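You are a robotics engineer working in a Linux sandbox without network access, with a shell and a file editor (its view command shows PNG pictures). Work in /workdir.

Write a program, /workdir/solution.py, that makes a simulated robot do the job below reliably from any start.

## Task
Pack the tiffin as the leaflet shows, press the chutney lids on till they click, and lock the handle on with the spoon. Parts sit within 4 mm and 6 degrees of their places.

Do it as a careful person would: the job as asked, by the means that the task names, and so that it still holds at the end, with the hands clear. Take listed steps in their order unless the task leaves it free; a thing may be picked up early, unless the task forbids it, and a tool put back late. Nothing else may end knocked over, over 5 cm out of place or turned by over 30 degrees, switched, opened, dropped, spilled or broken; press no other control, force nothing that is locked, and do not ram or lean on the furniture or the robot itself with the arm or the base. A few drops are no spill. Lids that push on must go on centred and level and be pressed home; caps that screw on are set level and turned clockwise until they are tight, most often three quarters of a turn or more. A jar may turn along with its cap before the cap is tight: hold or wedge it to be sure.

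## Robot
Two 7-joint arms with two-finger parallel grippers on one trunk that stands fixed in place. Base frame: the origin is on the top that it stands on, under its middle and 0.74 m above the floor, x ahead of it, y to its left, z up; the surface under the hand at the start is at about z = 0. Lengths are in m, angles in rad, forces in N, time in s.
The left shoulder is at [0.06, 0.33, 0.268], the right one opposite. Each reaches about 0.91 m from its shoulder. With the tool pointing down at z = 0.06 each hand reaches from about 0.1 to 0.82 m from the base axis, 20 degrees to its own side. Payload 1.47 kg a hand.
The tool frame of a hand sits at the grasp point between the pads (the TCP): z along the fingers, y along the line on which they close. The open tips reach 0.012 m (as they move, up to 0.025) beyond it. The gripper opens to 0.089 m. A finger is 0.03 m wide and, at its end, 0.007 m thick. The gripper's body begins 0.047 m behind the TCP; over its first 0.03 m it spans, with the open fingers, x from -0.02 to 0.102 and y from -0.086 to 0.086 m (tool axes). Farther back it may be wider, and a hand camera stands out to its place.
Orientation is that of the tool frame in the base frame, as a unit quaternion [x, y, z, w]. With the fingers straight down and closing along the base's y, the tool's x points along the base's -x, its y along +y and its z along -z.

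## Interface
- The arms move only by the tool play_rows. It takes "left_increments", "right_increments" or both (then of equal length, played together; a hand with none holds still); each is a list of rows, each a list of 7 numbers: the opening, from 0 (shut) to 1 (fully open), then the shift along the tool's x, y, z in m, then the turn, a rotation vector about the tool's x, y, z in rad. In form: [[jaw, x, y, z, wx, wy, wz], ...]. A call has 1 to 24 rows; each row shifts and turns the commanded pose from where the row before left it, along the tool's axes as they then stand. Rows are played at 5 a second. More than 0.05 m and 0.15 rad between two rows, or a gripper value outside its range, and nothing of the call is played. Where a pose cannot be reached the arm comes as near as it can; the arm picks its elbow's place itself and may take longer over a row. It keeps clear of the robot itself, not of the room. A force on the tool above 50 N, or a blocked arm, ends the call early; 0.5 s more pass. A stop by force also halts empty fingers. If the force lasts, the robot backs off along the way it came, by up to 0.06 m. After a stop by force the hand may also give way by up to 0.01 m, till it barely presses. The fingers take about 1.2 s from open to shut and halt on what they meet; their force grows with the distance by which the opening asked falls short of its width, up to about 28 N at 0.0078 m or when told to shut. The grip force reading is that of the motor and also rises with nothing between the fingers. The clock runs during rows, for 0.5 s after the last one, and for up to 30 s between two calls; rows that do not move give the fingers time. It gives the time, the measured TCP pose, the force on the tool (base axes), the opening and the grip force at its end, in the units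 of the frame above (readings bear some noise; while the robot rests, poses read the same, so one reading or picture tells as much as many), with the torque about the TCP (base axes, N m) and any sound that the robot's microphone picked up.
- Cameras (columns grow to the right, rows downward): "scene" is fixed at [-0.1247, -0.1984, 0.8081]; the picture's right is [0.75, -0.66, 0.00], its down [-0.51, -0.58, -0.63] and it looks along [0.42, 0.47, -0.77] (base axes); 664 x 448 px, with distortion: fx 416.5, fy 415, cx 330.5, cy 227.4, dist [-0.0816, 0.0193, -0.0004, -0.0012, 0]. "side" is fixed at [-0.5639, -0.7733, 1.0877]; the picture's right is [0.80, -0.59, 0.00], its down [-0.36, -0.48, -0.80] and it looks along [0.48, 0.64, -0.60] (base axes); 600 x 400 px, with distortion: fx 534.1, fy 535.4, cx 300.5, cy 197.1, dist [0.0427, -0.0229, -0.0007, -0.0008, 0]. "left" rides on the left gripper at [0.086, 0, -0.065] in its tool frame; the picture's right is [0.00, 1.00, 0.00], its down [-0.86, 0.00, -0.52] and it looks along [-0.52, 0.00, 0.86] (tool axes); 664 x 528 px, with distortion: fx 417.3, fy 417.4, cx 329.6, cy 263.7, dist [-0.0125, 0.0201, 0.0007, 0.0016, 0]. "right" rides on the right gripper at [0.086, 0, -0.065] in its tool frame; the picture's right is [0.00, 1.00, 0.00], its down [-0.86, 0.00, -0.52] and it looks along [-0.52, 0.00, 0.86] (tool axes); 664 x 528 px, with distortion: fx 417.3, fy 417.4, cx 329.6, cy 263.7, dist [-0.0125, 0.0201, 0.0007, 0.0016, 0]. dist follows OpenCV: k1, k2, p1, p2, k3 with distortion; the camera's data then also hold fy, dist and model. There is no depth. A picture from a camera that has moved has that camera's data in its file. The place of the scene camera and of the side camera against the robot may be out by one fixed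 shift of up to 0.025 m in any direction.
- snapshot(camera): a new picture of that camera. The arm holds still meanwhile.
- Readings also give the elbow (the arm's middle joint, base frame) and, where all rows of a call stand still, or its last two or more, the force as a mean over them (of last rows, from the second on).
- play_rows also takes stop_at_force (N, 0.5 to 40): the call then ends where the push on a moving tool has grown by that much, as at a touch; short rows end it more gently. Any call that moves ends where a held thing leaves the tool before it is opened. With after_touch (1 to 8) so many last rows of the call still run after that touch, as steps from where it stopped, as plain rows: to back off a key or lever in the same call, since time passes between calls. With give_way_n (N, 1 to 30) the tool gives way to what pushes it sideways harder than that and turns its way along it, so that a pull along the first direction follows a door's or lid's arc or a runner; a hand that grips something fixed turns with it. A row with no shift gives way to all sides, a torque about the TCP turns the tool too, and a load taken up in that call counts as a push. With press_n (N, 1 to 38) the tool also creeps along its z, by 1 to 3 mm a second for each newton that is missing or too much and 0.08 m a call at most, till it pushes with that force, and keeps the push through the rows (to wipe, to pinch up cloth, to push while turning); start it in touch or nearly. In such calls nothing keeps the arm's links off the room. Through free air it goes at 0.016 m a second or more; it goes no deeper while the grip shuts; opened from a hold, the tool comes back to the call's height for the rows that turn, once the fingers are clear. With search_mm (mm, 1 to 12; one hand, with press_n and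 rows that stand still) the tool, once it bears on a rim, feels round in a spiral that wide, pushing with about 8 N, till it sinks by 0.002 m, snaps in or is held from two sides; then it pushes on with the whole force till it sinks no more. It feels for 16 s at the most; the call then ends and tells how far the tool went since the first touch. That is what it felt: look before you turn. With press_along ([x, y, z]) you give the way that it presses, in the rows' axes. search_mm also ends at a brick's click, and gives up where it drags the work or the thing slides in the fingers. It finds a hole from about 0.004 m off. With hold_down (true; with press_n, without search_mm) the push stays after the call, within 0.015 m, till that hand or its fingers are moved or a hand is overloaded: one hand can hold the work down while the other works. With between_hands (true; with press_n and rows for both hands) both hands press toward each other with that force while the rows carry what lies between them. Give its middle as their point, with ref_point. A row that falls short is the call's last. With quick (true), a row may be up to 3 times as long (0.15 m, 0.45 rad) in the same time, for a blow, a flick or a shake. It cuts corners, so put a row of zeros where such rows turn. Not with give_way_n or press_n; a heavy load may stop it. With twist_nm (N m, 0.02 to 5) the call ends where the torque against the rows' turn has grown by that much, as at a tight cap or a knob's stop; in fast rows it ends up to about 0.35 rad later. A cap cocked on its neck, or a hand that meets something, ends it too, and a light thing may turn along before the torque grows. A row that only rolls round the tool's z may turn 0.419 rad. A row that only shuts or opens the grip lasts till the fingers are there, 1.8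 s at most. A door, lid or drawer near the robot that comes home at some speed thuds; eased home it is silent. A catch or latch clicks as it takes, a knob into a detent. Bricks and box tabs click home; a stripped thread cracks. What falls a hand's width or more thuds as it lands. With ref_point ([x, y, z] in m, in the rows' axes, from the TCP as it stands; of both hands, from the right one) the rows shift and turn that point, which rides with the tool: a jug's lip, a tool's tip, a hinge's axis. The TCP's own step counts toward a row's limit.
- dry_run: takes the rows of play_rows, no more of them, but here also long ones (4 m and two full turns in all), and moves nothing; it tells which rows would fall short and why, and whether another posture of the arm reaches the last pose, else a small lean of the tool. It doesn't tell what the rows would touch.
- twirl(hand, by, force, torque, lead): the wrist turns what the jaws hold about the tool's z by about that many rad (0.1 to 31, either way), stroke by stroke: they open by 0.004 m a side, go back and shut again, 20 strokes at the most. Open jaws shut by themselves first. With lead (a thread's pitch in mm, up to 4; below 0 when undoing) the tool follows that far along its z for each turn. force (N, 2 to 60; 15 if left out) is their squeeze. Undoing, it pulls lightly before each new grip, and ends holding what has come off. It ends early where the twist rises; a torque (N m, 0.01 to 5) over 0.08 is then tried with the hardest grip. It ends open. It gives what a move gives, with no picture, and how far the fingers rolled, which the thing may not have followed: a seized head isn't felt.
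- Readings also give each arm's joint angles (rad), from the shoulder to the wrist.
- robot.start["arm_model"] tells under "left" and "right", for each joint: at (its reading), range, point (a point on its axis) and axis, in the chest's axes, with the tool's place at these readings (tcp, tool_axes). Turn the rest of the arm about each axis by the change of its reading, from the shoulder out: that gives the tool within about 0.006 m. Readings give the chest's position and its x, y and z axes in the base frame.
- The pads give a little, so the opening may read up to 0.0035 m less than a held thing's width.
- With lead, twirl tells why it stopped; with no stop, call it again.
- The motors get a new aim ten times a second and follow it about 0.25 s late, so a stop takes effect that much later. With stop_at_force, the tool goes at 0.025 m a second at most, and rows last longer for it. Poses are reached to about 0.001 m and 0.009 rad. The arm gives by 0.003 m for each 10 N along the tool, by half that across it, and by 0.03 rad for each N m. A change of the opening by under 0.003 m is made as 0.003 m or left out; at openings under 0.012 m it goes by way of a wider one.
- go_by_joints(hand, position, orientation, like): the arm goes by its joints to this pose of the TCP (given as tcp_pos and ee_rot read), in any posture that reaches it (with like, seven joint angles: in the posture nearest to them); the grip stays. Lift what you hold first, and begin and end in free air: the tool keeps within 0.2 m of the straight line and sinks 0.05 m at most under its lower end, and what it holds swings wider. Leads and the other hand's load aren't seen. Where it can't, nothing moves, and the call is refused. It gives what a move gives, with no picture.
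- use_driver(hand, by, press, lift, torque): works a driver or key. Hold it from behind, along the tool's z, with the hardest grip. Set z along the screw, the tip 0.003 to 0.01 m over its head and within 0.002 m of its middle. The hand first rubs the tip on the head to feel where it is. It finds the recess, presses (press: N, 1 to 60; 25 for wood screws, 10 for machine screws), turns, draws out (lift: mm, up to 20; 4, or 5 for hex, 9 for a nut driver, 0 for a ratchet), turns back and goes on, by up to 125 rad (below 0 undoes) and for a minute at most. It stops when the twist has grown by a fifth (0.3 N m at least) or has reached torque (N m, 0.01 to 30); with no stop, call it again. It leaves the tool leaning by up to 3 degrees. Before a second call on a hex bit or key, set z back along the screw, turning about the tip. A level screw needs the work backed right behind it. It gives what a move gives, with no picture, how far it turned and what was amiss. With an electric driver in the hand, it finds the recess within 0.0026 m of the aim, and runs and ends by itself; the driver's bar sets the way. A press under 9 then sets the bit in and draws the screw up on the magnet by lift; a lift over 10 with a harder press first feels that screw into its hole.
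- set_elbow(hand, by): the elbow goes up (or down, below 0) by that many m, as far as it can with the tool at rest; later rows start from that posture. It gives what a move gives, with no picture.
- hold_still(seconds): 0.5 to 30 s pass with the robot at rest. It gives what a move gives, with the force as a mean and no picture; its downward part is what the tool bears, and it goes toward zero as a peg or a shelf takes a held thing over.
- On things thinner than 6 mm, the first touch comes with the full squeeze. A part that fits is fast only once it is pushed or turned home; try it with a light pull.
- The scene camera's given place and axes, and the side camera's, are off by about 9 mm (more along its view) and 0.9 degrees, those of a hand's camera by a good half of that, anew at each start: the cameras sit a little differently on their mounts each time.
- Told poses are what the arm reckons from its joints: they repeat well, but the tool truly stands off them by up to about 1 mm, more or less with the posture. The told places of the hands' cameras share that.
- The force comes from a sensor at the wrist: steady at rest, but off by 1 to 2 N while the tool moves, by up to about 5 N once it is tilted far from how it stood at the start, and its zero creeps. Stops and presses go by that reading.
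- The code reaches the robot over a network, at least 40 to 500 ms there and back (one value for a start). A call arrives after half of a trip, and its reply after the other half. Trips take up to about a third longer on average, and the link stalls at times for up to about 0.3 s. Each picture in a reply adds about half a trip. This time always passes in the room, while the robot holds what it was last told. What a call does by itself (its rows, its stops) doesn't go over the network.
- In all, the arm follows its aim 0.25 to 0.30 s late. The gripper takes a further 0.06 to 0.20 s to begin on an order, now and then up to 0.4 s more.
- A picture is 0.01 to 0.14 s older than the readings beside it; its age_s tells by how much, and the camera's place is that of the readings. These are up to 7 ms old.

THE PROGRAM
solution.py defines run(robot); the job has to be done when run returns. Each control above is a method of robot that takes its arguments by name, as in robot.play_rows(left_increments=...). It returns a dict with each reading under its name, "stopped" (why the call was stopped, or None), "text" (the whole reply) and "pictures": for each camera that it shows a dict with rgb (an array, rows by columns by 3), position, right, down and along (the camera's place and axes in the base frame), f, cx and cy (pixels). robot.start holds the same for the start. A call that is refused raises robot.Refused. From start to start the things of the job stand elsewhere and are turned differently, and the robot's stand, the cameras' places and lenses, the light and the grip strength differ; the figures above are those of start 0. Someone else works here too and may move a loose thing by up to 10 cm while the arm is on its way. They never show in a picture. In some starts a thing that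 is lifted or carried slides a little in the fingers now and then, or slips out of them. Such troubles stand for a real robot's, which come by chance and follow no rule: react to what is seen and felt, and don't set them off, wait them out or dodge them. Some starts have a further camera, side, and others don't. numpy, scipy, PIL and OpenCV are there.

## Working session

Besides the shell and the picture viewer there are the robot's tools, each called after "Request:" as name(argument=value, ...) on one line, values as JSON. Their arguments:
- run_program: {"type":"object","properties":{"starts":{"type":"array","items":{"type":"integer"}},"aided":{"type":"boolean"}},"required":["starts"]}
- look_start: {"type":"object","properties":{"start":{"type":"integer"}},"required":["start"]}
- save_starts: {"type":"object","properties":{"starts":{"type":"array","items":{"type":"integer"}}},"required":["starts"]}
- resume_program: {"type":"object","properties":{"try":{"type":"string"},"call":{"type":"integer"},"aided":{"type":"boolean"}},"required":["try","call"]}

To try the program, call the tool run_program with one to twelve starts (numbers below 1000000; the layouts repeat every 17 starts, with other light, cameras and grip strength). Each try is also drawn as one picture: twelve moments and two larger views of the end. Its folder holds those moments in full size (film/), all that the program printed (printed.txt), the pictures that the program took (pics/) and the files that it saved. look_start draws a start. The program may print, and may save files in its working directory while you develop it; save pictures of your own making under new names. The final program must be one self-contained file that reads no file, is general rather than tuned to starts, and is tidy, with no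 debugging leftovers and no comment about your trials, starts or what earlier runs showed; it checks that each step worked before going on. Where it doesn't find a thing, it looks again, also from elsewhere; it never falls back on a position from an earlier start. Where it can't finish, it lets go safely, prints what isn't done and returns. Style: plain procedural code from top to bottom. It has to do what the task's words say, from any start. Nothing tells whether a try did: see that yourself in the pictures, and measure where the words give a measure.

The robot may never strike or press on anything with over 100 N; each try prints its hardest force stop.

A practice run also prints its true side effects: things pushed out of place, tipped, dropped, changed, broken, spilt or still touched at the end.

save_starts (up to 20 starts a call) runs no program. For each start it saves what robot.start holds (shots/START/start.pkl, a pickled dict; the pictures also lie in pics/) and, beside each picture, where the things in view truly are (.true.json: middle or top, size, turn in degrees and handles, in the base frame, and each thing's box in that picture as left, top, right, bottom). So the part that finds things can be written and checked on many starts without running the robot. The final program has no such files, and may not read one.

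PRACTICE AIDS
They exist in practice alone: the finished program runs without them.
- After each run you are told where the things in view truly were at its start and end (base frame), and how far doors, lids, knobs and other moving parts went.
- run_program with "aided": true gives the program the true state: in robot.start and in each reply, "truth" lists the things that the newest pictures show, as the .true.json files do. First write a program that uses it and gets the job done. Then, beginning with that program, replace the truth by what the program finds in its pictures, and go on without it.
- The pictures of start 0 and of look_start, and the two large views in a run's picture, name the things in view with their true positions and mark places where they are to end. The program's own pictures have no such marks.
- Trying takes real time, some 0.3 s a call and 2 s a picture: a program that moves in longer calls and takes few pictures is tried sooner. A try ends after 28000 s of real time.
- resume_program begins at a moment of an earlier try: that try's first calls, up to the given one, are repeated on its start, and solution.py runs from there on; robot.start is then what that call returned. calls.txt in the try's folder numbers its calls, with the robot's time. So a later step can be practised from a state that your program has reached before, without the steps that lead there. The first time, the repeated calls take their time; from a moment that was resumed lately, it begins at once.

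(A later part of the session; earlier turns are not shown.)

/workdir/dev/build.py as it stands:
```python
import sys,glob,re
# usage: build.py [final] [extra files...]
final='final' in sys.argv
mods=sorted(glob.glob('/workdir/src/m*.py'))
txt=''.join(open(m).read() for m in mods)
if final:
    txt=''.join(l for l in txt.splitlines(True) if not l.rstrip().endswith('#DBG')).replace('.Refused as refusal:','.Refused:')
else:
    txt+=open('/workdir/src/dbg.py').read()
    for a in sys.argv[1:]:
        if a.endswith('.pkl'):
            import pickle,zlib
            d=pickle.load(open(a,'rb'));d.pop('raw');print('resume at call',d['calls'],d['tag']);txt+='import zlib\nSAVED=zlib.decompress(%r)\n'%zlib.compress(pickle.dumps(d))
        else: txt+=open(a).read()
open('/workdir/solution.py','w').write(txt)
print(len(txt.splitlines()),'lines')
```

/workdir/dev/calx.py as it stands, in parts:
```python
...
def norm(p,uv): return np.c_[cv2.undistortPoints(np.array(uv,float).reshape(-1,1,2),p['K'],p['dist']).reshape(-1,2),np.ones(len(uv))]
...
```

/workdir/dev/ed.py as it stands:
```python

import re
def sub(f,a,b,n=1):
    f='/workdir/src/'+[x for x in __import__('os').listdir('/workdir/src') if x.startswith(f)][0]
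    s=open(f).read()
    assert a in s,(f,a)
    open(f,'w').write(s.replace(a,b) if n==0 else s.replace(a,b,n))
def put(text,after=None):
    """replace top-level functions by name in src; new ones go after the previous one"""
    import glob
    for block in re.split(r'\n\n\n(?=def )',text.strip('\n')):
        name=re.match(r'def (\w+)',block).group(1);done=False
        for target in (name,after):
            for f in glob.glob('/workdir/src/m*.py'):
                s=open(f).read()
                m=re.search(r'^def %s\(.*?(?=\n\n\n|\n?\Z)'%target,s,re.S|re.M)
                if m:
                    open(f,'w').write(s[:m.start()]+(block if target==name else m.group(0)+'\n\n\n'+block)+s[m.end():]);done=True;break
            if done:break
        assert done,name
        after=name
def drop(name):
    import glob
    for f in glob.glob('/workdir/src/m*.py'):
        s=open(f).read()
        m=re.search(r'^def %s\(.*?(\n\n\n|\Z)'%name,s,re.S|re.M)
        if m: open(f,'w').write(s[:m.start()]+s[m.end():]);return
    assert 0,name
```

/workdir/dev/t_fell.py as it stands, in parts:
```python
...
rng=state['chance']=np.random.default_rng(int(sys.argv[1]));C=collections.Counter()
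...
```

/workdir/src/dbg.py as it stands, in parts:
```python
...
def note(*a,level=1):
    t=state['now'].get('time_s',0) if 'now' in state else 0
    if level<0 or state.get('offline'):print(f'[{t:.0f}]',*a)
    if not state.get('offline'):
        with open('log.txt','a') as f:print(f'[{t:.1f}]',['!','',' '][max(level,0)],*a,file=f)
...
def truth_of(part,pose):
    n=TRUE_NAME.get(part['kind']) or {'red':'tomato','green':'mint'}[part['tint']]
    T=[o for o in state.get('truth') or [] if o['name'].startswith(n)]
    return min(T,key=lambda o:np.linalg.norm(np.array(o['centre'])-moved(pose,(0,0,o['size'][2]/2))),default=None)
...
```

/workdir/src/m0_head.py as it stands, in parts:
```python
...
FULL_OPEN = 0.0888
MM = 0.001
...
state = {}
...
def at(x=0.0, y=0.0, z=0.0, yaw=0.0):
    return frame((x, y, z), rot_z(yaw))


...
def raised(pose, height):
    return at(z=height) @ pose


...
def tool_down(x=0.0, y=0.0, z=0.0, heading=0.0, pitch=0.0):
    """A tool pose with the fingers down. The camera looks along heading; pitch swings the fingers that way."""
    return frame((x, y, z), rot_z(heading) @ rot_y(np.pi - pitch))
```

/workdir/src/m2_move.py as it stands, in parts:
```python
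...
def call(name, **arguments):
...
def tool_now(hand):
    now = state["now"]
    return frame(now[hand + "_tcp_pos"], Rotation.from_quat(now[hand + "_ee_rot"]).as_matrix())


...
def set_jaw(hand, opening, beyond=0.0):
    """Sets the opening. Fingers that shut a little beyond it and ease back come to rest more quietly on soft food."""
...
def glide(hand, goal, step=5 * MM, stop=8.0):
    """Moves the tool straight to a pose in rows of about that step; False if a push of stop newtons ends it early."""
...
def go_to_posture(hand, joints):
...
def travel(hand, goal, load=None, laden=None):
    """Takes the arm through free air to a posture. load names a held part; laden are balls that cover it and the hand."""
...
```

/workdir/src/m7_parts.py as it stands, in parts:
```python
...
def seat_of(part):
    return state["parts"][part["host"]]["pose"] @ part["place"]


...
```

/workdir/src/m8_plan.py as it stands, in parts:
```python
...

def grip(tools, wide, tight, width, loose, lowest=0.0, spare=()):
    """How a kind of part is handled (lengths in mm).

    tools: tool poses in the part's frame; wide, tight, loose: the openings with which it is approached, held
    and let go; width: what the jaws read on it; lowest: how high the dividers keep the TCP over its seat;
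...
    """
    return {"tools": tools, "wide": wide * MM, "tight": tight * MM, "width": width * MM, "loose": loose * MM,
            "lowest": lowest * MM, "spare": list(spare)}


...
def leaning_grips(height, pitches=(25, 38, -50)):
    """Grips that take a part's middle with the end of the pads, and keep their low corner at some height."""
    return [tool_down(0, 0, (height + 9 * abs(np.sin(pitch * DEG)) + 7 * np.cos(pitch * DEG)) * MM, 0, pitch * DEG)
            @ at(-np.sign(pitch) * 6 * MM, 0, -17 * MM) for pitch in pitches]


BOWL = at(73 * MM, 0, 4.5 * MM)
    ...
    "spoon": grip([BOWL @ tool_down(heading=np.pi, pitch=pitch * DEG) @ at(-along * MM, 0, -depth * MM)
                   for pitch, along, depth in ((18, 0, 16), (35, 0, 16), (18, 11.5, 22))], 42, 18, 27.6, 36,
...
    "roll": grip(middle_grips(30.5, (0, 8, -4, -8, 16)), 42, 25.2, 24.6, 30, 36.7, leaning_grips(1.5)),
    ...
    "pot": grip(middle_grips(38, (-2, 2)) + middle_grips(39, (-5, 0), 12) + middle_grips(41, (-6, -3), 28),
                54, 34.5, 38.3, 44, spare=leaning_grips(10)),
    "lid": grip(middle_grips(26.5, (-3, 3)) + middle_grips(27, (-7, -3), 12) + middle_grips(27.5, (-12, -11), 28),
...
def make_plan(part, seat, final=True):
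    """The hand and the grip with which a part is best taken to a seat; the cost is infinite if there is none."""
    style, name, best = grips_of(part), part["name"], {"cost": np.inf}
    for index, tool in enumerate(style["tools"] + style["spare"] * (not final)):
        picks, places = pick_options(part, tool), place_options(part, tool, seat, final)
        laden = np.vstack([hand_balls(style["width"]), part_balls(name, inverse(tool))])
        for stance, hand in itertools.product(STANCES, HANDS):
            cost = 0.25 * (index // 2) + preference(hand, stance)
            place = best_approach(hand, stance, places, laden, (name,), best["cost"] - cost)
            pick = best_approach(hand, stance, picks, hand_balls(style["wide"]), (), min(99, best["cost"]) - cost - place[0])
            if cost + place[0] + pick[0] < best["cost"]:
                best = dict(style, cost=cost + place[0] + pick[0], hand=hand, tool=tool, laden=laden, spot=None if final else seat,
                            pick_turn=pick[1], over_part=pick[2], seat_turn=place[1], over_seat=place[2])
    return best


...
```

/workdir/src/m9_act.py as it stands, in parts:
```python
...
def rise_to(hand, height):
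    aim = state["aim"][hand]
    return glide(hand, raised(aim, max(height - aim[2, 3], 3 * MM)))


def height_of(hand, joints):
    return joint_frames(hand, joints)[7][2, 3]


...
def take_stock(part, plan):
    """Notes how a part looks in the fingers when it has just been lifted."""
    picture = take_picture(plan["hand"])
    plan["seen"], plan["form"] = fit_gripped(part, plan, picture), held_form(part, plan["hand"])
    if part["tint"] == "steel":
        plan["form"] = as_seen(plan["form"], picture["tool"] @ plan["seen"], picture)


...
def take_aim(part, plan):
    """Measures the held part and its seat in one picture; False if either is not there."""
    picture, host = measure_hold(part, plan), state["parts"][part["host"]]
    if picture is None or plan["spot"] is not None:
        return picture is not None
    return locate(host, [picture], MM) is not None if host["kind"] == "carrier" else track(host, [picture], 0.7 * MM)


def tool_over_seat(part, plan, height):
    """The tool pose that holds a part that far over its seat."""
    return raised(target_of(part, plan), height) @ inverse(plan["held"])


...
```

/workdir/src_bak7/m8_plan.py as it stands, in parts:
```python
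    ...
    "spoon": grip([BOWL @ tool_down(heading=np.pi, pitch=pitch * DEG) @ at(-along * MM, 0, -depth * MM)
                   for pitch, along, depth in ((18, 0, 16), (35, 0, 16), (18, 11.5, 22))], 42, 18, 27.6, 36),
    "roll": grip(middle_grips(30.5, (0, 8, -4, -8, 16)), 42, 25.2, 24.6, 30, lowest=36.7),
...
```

```bash
cd /workdir; python3 - <<'E'
exec(open('dev/ed.py').read())
sub('m8','lowest=0.0, leaning=()):','lowest=0.0, spare=()):')
sub('m8','leaning: more tool poses, good only for fetching it out from beside something tall.','spare: more tool poses, good only for taking it from an awkward spot to a better one.')
sub('m8','"leaning": list(leaning)}','"spare": list(spare)}')
sub('m8','leaning=leaning_grips(10)','spare=leaning_grips(10)')
sub('m8','style["leaning"]','style["spare"]')
sub('m8','(18, 11.5, 22))], 42, 18, 27.6, 36),','(18, 11.5, 22))], 42, 18, 27.6, 36,\n                  spare=[BOWL @ tool_down(z=21.5 * MM, heading=heading) for heading in (0, np.pi)]),')
E
cat > dev/x_drop.py <<'E'

real_deliver=deliver;real_glide=glide;real_pack=pack
class Dropped(Exception):pass
def let_fall(plan,speed=0):
    hand=plan['hand'];way=state['aim'][hand][:3,:3].T@(speed*state['dir'])
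    o=plan['width']+(8 if plan['width']>.01 else 4)*MM
    call('play_rows',**{hand+'_increments':[[o/FULL_OPEN,*way,0,0,0]]*4})
    state['aim'][hand]=tool_now(hand);state['slipped at']=tool_now(hand);state['jaw'][hand]=o
    if tool_now(hand)[2,3]<.2:real_glide(hand,raised(state['aim'][hand],.03))
    set_jaw(hand,plan['tight'])
def deliver(part,plan):
    global glide
    done=state.setdefault('dropped',set())
    if part['name'] in done or plan['spot'] is not None:return real_deliver(part,plan)
    done.add(part['name']);rng=state.setdefault('rng',np.random.default_rng(int(part['pose'][0,3]*1e5)));hand=plan['hand']
    state["slipped at"], part["packed"], plan["held"] = None, False, plan["gripped"]
    d=(seat_of(part)-part['pose'])[:3,3]*(1,1,0);state['dir']=d/np.linalg.norm(d)
    glide(hand, raised(state["aim"][hand], 6 * MM));take_stock(part,plan)
    rise_to(hand, height_of(hand, plan["over_part"]))
    if rng.random()<0.55 or part['kind']=='spoon':
        R=plan['route'];u=rng.uniform(0.05,0.95)*(len(R)-1);i=int(u)
        for j in R[1:i+1]+[R[i]+(R[i+1]-R[i])*(u-i)]:go_to_posture(hand,j)
        how='on the way';let_fall(plan,0.012)
    else:
        for j in plan['route'][1:]:travel(hand,j,part['name'],plan['laden'])
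        top=(state["aim"][hand] - tool_over_seat(part, plan, 0))[2, 3]
        glide(hand,tool_over_seat(part,plan,top));take_aim(part,plan);glide(hand,tool_over_seat(part,plan,top))
        h=rng.uniform(0.5,1)*top;glide(hand,tool_over_seat(part,plan,h),1.5*MM,2.2);how=f'{h*1000:.0f} over seat';let_fall(plan)
    call('hold_still',seconds=2);state['truth']=call('snapshot',camera='scene').get('truth')
    P=at(*(state['slipped at']@plan['held'])[:2,3],0.05);o=truth_of(part,P)
    note('DROP',part['name'],how,P[:2,3].round(3),o and (o['centre'],o['tilt']),level=-1)
    return False
def pack(part):
    if part['name'] not in state['parts']:return True
    if real_pack(part):return True
    note('UNRECOVERED',part['name'],level=-1)
    if part['tint']=='steel':return False
    for n in [n for n,q in state['parts'].items() if q is part or q['host']==part['name']]:del state['parts'][n]
    return True
def settle():return True
E
python3 dev/build.py dev/x_drop.py; timeout 300 python3 dev/t_fell.py 0 1 2 3 | tail -5
```

```text
2147 lines
0 draw second roll [0.19 0.28] carrier [0.25 0.36] d 104 gap 9 12 s
1 INF handle [0.33 0.23] carrier [0.25 0.31] d 113 gap 3 0 s
2 INF spoon [0.39 0.1 ] carrier [0.26 0.21] d 179 gap 23 3 s
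[(('cover', 'ok'), 8), (('handle', 'INF'), 1), (('handle', 'ok'), 7), (('laddu', 'ok'), 7), (('laddu', 'relay'), 1), (('lid', 'ok'), 2), (('pot', 'ok'), 8), (('roll', 'draw'), 1), (('roll', 'ok'), 7), (('spoon', 'INF'), 1), (('spoon', 'ok'), 5), (('spoon', 'relay'), 2), (('two-part tin', 'ok'), 8)]
```

Request:
run_program(starts=[73,74,75,76], aided=true)

```text
start 73: the program ran to its end; ended at 1066 s after 578 calls; force stops 0; side effects: none; picture: runs/059_start73/film.png
truly, at the start (base frame, m): tiffin carrier middle [0.27, 0.11, 0.09], turned -83.0 degrees; two-part tiffin tin middle [0.213, 0.286, 0.025], turned -76.0 degrees; two-part tiffin tin middle [0.157, 0.48, 0.025], turned -7.0 degrees; four-part tiffin tin middle [0.468, 0.462, 0.025], turned 1.0 degrees; shallow tiffin cover middle [0.456, 0.273, 0.009], turned -99.0 degrees; carrying handle middle [0.446, 0.125, 0.025], turned -2.0 degrees; locking spoon middle [0.499, -0.137, 0.019], turned -93.0 degrees; cheela roll middle [0.198, -0.048, 0.015], turned -4.0 degrees; cheela roll middle [0.196, -0.108, 0.015], turned 1.0 degrees; laddu middle [0.163, -0.166, 0.019], turned 88.0 degrees; laddu middle [0.162, -0.228, 0.019], turned 158.0 degrees; laddu middle [0.225, -0.168, 0.019], turned -132.0 degrees; laddu middle [0.224, -0.23, 0.019], turned -62.0 degrees; mint chutney pot middle [0.34, -0.27, 0.014], turned 82.0 degrees; tomato chutney pot middle [0.542, -0.302, 0.014], turned 7.0 degrees; chutney pot lid middle [0.602, -0.163, 0.005], turned 96.0 degrees
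truly, at the end (base frame, m): tiffin carrier middle [0.215, 0.304, 0.065], turned -159.0 degrees; two-part tiffin tin middle [0.213, 0.289, 0.028], turned -80.0 degrees; two-part tiffin tin middle [0.157, 0.48, 0.025], turned -7.0 degrees; four-part tiffin tin middle [0.468, 0.462, 0.025], turned 1.0 degrees; shallow tiffin cover middle [0.456, 0.273, 0.009], turned -99.0 degrees; carrying handle middle [0.446, 0.125, 0.025], turned -2.0 degrees; locking spoon middle [0.499, -0.137, 0.019], turned -93.0 degrees; cheela roll middle [0.198, -0.048, 0.015], turned -4.0 degrees; cheela roll middle [0.196, -0.108, 0.015], turned 1.0 degrees; laddu middle [0.163, -0.166, 0.019], turned 88.0 degrees; laddu middle [0.162, -0.228, 0.019], turned 158.0 degrees; laddu middle [0.225, -0.168, 0.019], turned -132.0 degrees; laddu middle [0.224, -0.23, 0.019], turned -62.0 degrees; mint chutney pot middle [0.34, -0.27, 0.014], turned 82.0 degrees; tomato chutney pot middle [0.542, -0.302, 0.014], turned 7.0 degrees; chutney pot lid middle [0.602, -0.163, 0.005], turned 96.0 degrees
[262] DROP lower tin 114 over seat [0.27  0.111] ([0.27, 0.114, 0.191], 8)
[1054] UNRECOVERED lower tin
Not in place: lower tin, first roll, second roll, middle tin, red pot, green pot, red lid, green lid, upper tin, first laddu, second laddu, third laddu, fourth laddu, cover, handle, spoon
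END tin15.2/y79/t4 rol335.2/y-25 rol369.9/y-25 tin47.5/y79/t4 pot662.5 pot618.0 lid638.0 tin312.1/y-20 lad453.3 lad509.3 lad469.3 lad492.4 cov278.5/y60 han330.1/y-23 spo546.6/y66
{'FAILED': 1, 'search': 129, 'SHOVED': 4, ' plan ': 2}

start 74: the program ran to its end; ended at 5516 s after 3640 calls; force stops 0; side effects: none; picture: runs/059_start74/film.png
truly, at the start (base frame, m): tiffin carrier middle [0.302, 0.028, 0.09], turned -90.0 degrees; two-part tiffin tin middle [0.295, 0.191, 0.025], turned -83.0 degrees; two-part tiffin tin middle [0.221, 0.397, 0.025], turned 75.0 degrees; four-part tiffin tin middle [0.45, 0.295, 0.025], turned -87.0 degrees; shallow tiffin cover middle [0.449, 0.105, 0.009], turned -84.0 degrees; carrying handle middle [0.464, -0.041, 0.025], turned 0.0 degrees; locking spoon middle [0.493, -0.269, 0.019], turned -96.0 degrees; cheela roll middle [0.299, -0.133, 0.015], turned -2.0 degrees; cheela roll middle [0.299, -0.193, 0.015], turned 3.0 degrees; laddu middle [0.268, -0.252, 0.019], turned 90.0 degrees; laddu middle [0.268, -0.314, 0.019], turned 160.0 degrees; laddu middle [0.33, -0.252, 0.019], turned -130.0 degrees; laddu middle [0.33, -0.314, 0.019], turned -60.0 degrees; mint chutney pot middle [0.156, 0.0, 0.014], turned 48.0 degrees; tomato chutney pot middle [0.424, -0.21, 0.014], turned 34.0 degrees; chutney pot lid middle [0.604, -0.351, 0.005], turned 105.0 degrees
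truly, at the end (base frame, m): tiffin carrier middle [0.305, 0.023, 0.09], turned -91.0 degrees; two-part tiffin tin middle [0.305, 0.022, 0.029], turned 89.0 degrees; two-part tiffin tin middle [0.305, 0.022, 0.073], turned 89.0 degrees; four-part tiffin tin middle [0.304, 0.022, 0.117], turned -91.0 degrees; shallow tiffin cover middle [0.304, 0.023, 0.145], turned -91.0 degrees; carrying handle middle [0.396, -0.031, 0.025], turned 21.0 degrees; locking spoon middle [0.493, -0.269, 0.019], turned -96.0 degrees; cheela roll middle [0.325, 0.021, 0.021], turned 88.0 degrees; cheela roll middle [0.285, 0.022, 0.021], turned 89.0 degrees; laddu middle [0.286, -0.012, 0.112], turned -171.0 degrees; laddu middle [0.323, 0.044, 0.112], turned 94.0 degrees; laddu middle [0.283, 0.045, 0.112], turned -159.0 degrees; laddu middle [0.328, 0.002, 0.112], turned 114.0 degrees; mint chutney pot middle [0.242, 0.204, 0.02], turned 7.0 degrees; tomato chutney pot middle [0.336, 0.018, 0.068], turned -57.0 degrees; chutney pot lid middle [0.604, -0.351, 0.005], turned 105.0 degrees
[231] DROP lower tin on the way [0.285 0.148] ([0.36, 0.184, 0.025], 0)
[461] DROP first roll 105 over seat [0.326 0.021] ([0.329, 0.021, 0.021], 0)
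[605] DROP second roll 136 over seat [0.282 0.023] ([0.281, 0.023, 0.021], 0)
[762] DROP middle tin 76 over seat [0.305 0.022] ([0.304, 0.022, 0.073], 0)
[814] DROP red pot on the way [ 0.397 -0.118] ([0.439, -0.151, 0.014], 180)
[976] DROP green pot on the way [0.215 0.013] ([0.242, 0.204, 0.02], 89)
[1201] UNRECOVERED green pot
[1274] DROP red lid on the way [ 0.294 -0.041] ([0.604, -0.351, 0.005], 0)
[4140] UNRECOVERED red lid
[4194] DROP upper tin 98 over seat [0.306 0.022] ([0.306, 0.022, 0.21], 1)
[4588] DROP first laddu 59 over seat [0.328 0.   ] ([0.331, 0.002, 0.112], 35)
[4754] DROP second laddu on the way [ 0.328 -0.089] ([0.329, 0.001, 0.112], 35)
[5036] DROP third laddu 76 over seat [0.331 0.044] ([0.324, 0.044, 0.112], 35)
[5083] no way third laddu
[5172] DROP fourth laddu on the way [0.291 0.029] ([0.284, 0.045, 0.112], 35)
[5210] no way fourth laddu
[5305] DROP cover on the way [0.354 0.032] ([0.425, 0.044, 0.009], 0)
[5477] DROP handle on the way [ 0.391 -0.015] ([0.396, -0.031, 0.025], 0)
[5507] UNRECOVERED handle
Not in place: handle, spoon, red pot, third laddu, fourth laddu
END tin1.0 rol1.9 rol1.7 tin1.0 pot5.2/t180 tin1.4 lad2.5/t35 lad1.6/t35 lad4.7/t35 lad13.9/t30 cov1.0 han186.4/y-68 spo363.1/y-5
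{'FAILED': 21, 'search': 132, 'thud': 9, 'SHOVED': 4, 'lowered': 343, ' plan ': 39}

start 75: the program ran to its end; ended at 924 s after 508 calls; force stops 0; side effects: none; picture: runs/059_start75/film.png
truly, at the start (base frame, m): tiffin carrier middle [0.294, -0.005, 0.09], turned -94.0 degrees; two-part tiffin tin middle [0.223, 0.166, 0.025], turned -107.0 degrees; two-part tiffin tin middle [0.306, 0.392, 0.025], turned 28.0 degrees; four-part tiffin tin middle [0.504, 0.359, 0.025], turned -87.0 degrees; shallow tiffin cover middle [0.432, 0.17, 0.009], turned -82.0 degrees; carrying handle middle [0.461, -0.025, 0.025], turned 4.0 degrees; locking spoon middle [0.511, -0.207, 0.019], turned -87.0 degrees; cheela roll middle [0.249, -0.174, 0.015], turned -6.0 degrees; cheela roll middle [0.245, -0.234, 0.015], turned -1.0 degrees; laddu middle [0.21, -0.29, 0.019], turned 86.0 degrees; laddu middle [0.206, -0.352, 0.019], turned 156.0 degrees; laddu middle [0.272, -0.294, 0.019], turned -134.0 degrees; laddu middle [0.268, -0.356, 0.019], turned -64.0 degrees; mint chutney pot middle [0.377, -0.206, 0.014], turned 87.0 degrees; tomato chutney pot middle [0.446, -0.14, 0.014], turned -43.0 degrees; chutney pot lid middle [0.361, -0.297, 0.005], turned 82.0 degrees
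truly, at the end (base frame, m): tiffin carrier middle [0.295, -0.004, 0.09], turned -94.0 degrees; two-part tiffin tin middle [0.296, -0.005, 0.029], turned -94.0 degrees; two-part tiffin tin middle [0.367, 0.113, 0.037], turned 52.0 degrees; four-part tiffin tin middle [0.504, 0.359, 0.025], turned -87.0 degrees; shallow tiffin cover middle [0.445, 0.153, 0.009], turned -68.0 degrees; carrying handle middle [0.461, -0.025, 0.025], turned 4.0 degrees; locking spoon middle [0.511, -0.207, 0.019], turned -87.0 degrees; cheela roll middle [0.316, -0.005, 0.021], turned 86.0 degrees; cheela roll middle [0.275, -0.004, 0.021], turned 86.0 degrees; laddu middle [0.202, -0.294, 0.018], turned 91.0 degrees; laddu middle [0.206, -0.361, 0.018], turned 161.0 degrees; laddu middle [0.281, -0.297, 0.018], turned -130.0 degrees; laddu middle [0.268, -0.356, 0.019], turned -64.0 degrees; mint chutney pot middle [0.377, -0.206, 0.014], turned 87.0 degrees; tomato chutney pot middle [0.446, -0.14, 0.014], turned -43.0 degrees; chutney pot lid middle [0.361, -0.297, 0.005], turned 82.0 degrees
[249] DROP lower tin 110 over seat [ 0.294 -0.005] ([0.296, -0.005, 0.029], 0)
[325] DROP first roll 95 over seat [ 0.317 -0.006] ([0.319, -0.005, 0.021], 0)
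[466] DROP second roll on the way [ 0.251 -0.187] ([0.247, -0.191, 0.015], 180)
[683] DROP middle tin on the way [0.338 0.181] ([0.367, 0.113, 0.037], 14)
[912] UNRECOVERED middle tin
Not in place: middle tin, red pot, green pot, red lid, green lid, upper tin, first laddu, second laddu, third laddu, fourth laddu, cover, handle, spoon
END tin1.4 rol2.1 rol1.7/t180 tin44.0 pot189.5 pot238.2 lid318.7 tin428.9/y7 lad288.0/t35 lad330.6/t35 lad329.8/t35 lad289.0/t35 cov256.2/y26 han227.1/y-82 spo319.8/y7
{'FAILED': 4, 'search': 48, 'thud': 2, 'lowered': 1, ' plan ': 9}

start 76: the program ran to its end; ended at 1911 s after 996 calls; force stops 0; side effects: none; picture: runs/059_start76/film.png
truly, at the start (base frame, m): tiffin carrier middle [0.279, 0.103, 0.09], turned 179.0 degrees; two-part tiffin tin middle [0.216, 0.269, 0.025], turned 24.0 degrees; two-part tiffin tin middle [0.318, 0.476, 0.025], turned 31.0 degrees; four-part tiffin tin middle [0.511, 0.455, 0.025], turned 4.0 degrees; shallow tiffin cover middle [0.434, 0.219, 0.009], turned -95.0 degrees; carrying handle middle [0.447, 0.069, 0.025], turned 2.0 degrees; locking spoon middle [0.432, -0.176, 0.019], turned -75.0 degrees; cheela roll middle [0.299, -0.033, 0.015], turned -2.0 degrees; cheela roll middle [0.299, -0.093, 0.015], turned 3.0 degrees; laddu middle [0.268, -0.152, 0.019], turned 90.0 degrees; laddu middle [0.268, -0.214, 0.019], turned 160.0 degrees; laddu middle [0.33, -0.152, 0.019], turned -130.0 degrees; laddu middle [0.33, -0.214, 0.019], turned -60.0 degrees; mint chutney pot middle [0.463, -0.018, 0.014], turned 101.0 degrees; tomato chutney pot middle [0.114, -0.112, 0.014], turned 87.0 degrees; chutney pot lid middle [0.555, -0.243, 0.005], turned -139.0 degrees
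truly, at the end (base frame, m): tiffin carrier middle [0.278, 0.105, 0.09], turned 179.0 degrees; two-part tiffin tin middle [0.278, 0.106, 0.029], turned -1.0 degrees; two-part tiffin tin middle [0.278, 0.104, 0.076], turned -1.0 degrees; four-part tiffin tin middle [0.42, 0.135, 0.037], turned -14.0 degrees; shallow tiffin cover middle [0.434, 0.219, 0.009], turned -95.0 degrees; carrying handle middle [0.463, 0.026, 0.025], turned -18.0 degrees; locking spoon middle [0.432, -0.176, 0.019], turned -75.0 degrees; cheela roll middle [0.279, 0.086, 0.021], turned 0.0 degrees; cheela roll middle [0.279, 0.126, 0.022], turned 172.0 degrees; laddu middle [0.26, -0.156, 0.018], turned 94.0 degrees; laddu middle [0.268, -0.214, 0.019], turned 160.0 degrees; laddu middle [0.33, -0.152, 0.019], turned -130.0 degrees; laddu middle [0.335, -0.206, 0.018], turned -56.0 degrees; mint chutney pot middle [0.25, 0.086, 0.081], turned 17.0 degrees; tomato chutney pot middle [0.278, 0.133, 0.07], turned -94.0 degrees; chutney pot lid middle [0.555, -0.243, 0.005], turned -139.0 degrees
[241] DROP lower tin 177 over seat [0.279 0.102] ([0.278, 0.102, 0.204], 1)
[473] DROP first roll on the way [0.285 0.149] ([0.283, 0.13, 0.022], 31)
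[679] DROP second roll 130 over seat [0.28  0.083] ([0.28, 0.084, 0.021], 0)
[834] DROP middle tin 135 over seat [0.279 0.105] ([0.279, 0.104, 0.076], 5)
[893] DROP red pot on the way [0.289 0.109] ([0.281, 0.135, 0.069], 177)
[1000] DROP green pot 106 over seat [0.28  0.077] ([0.253, 0.09, 0.082], 140)
[1251] UNRECOVERED green pot
[1336] DROP red lid 89 over seat [0.28  0.133] ([0.555, -0.243, 0.005], 0)
[1574] UNRECOVERED red lid
[1648] DROP upper tin on the way [0.404 0.186] ([0.42, 0.135, 0.037], 14)
[1900] UNRECOVERED upper tin
Not in place: upper tin, first laddu, second laddu, third laddu, fourth laddu, cover, handle, spoon
END tin1.0 rol2.3/y-7/t31 rol1.3 tin3.2/t3 pot2.1/t177 tin165.7/y-13/t14 lad295.7 lad257.8/t35 lad299.1/t35 lad254.8 cov236.3/y86 han253.0/y-17 spo343.5/y-74
{'FAILED': 8, 'search': 134, 'thud': 5, 'SHOVED': 3, 'lowered': 1, ' plan ': 17}
```

```bash
cd /workdir; ls; wc -l src/*.py; ls runs 2>/dev/null | tail -8; cat dev/lg.sh
```

```text
dev
pics
runs
shots
solution.py
src
src_bak1
src_bak2
src_bak3
src_bak4
src_bak5
src_bak6
src_bak7
start0
t1.py
t10.py
t11.py
t12.py
t2.py
t3.py
t4.py
t5.py
t6.py
t7.py
t8.py
t9.py
    74 src/dbg.py
    78 src/m0_head.py
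   217 src/m1_arm.py
   109 src/m2_move.py
   188 src/m3_pics.py
    86 src/m4_shapes.py
   232 src/m5_fit.py
    71 src/m6_look.py
   151 src/m7_parts.py
   277 src/m8_plan.py
   624 src/m9_act.py
  2107 total
058_start69
058_start70
058_start71
058_start72
059_start73
059_start74
059_start75
059_start76
#!/bin/bash
# lg.sh run_start t0 t1 [exclude-pattern]
awk -v a=$2 -v b=$3 '{t=substr($1,2)+0; if(t>=a&&t<=b)print}' /workdir/runs/$1/log.txt | grep -v "${4:- go \| picture \|found\| glide \[}" | sed -e 's/the force on the tool changed by as much as was asked; the commanded pose now lies on the row.s line, as far along as the tool got/FORCE/' -e 's/  */ /g' | cut -c1-230
```

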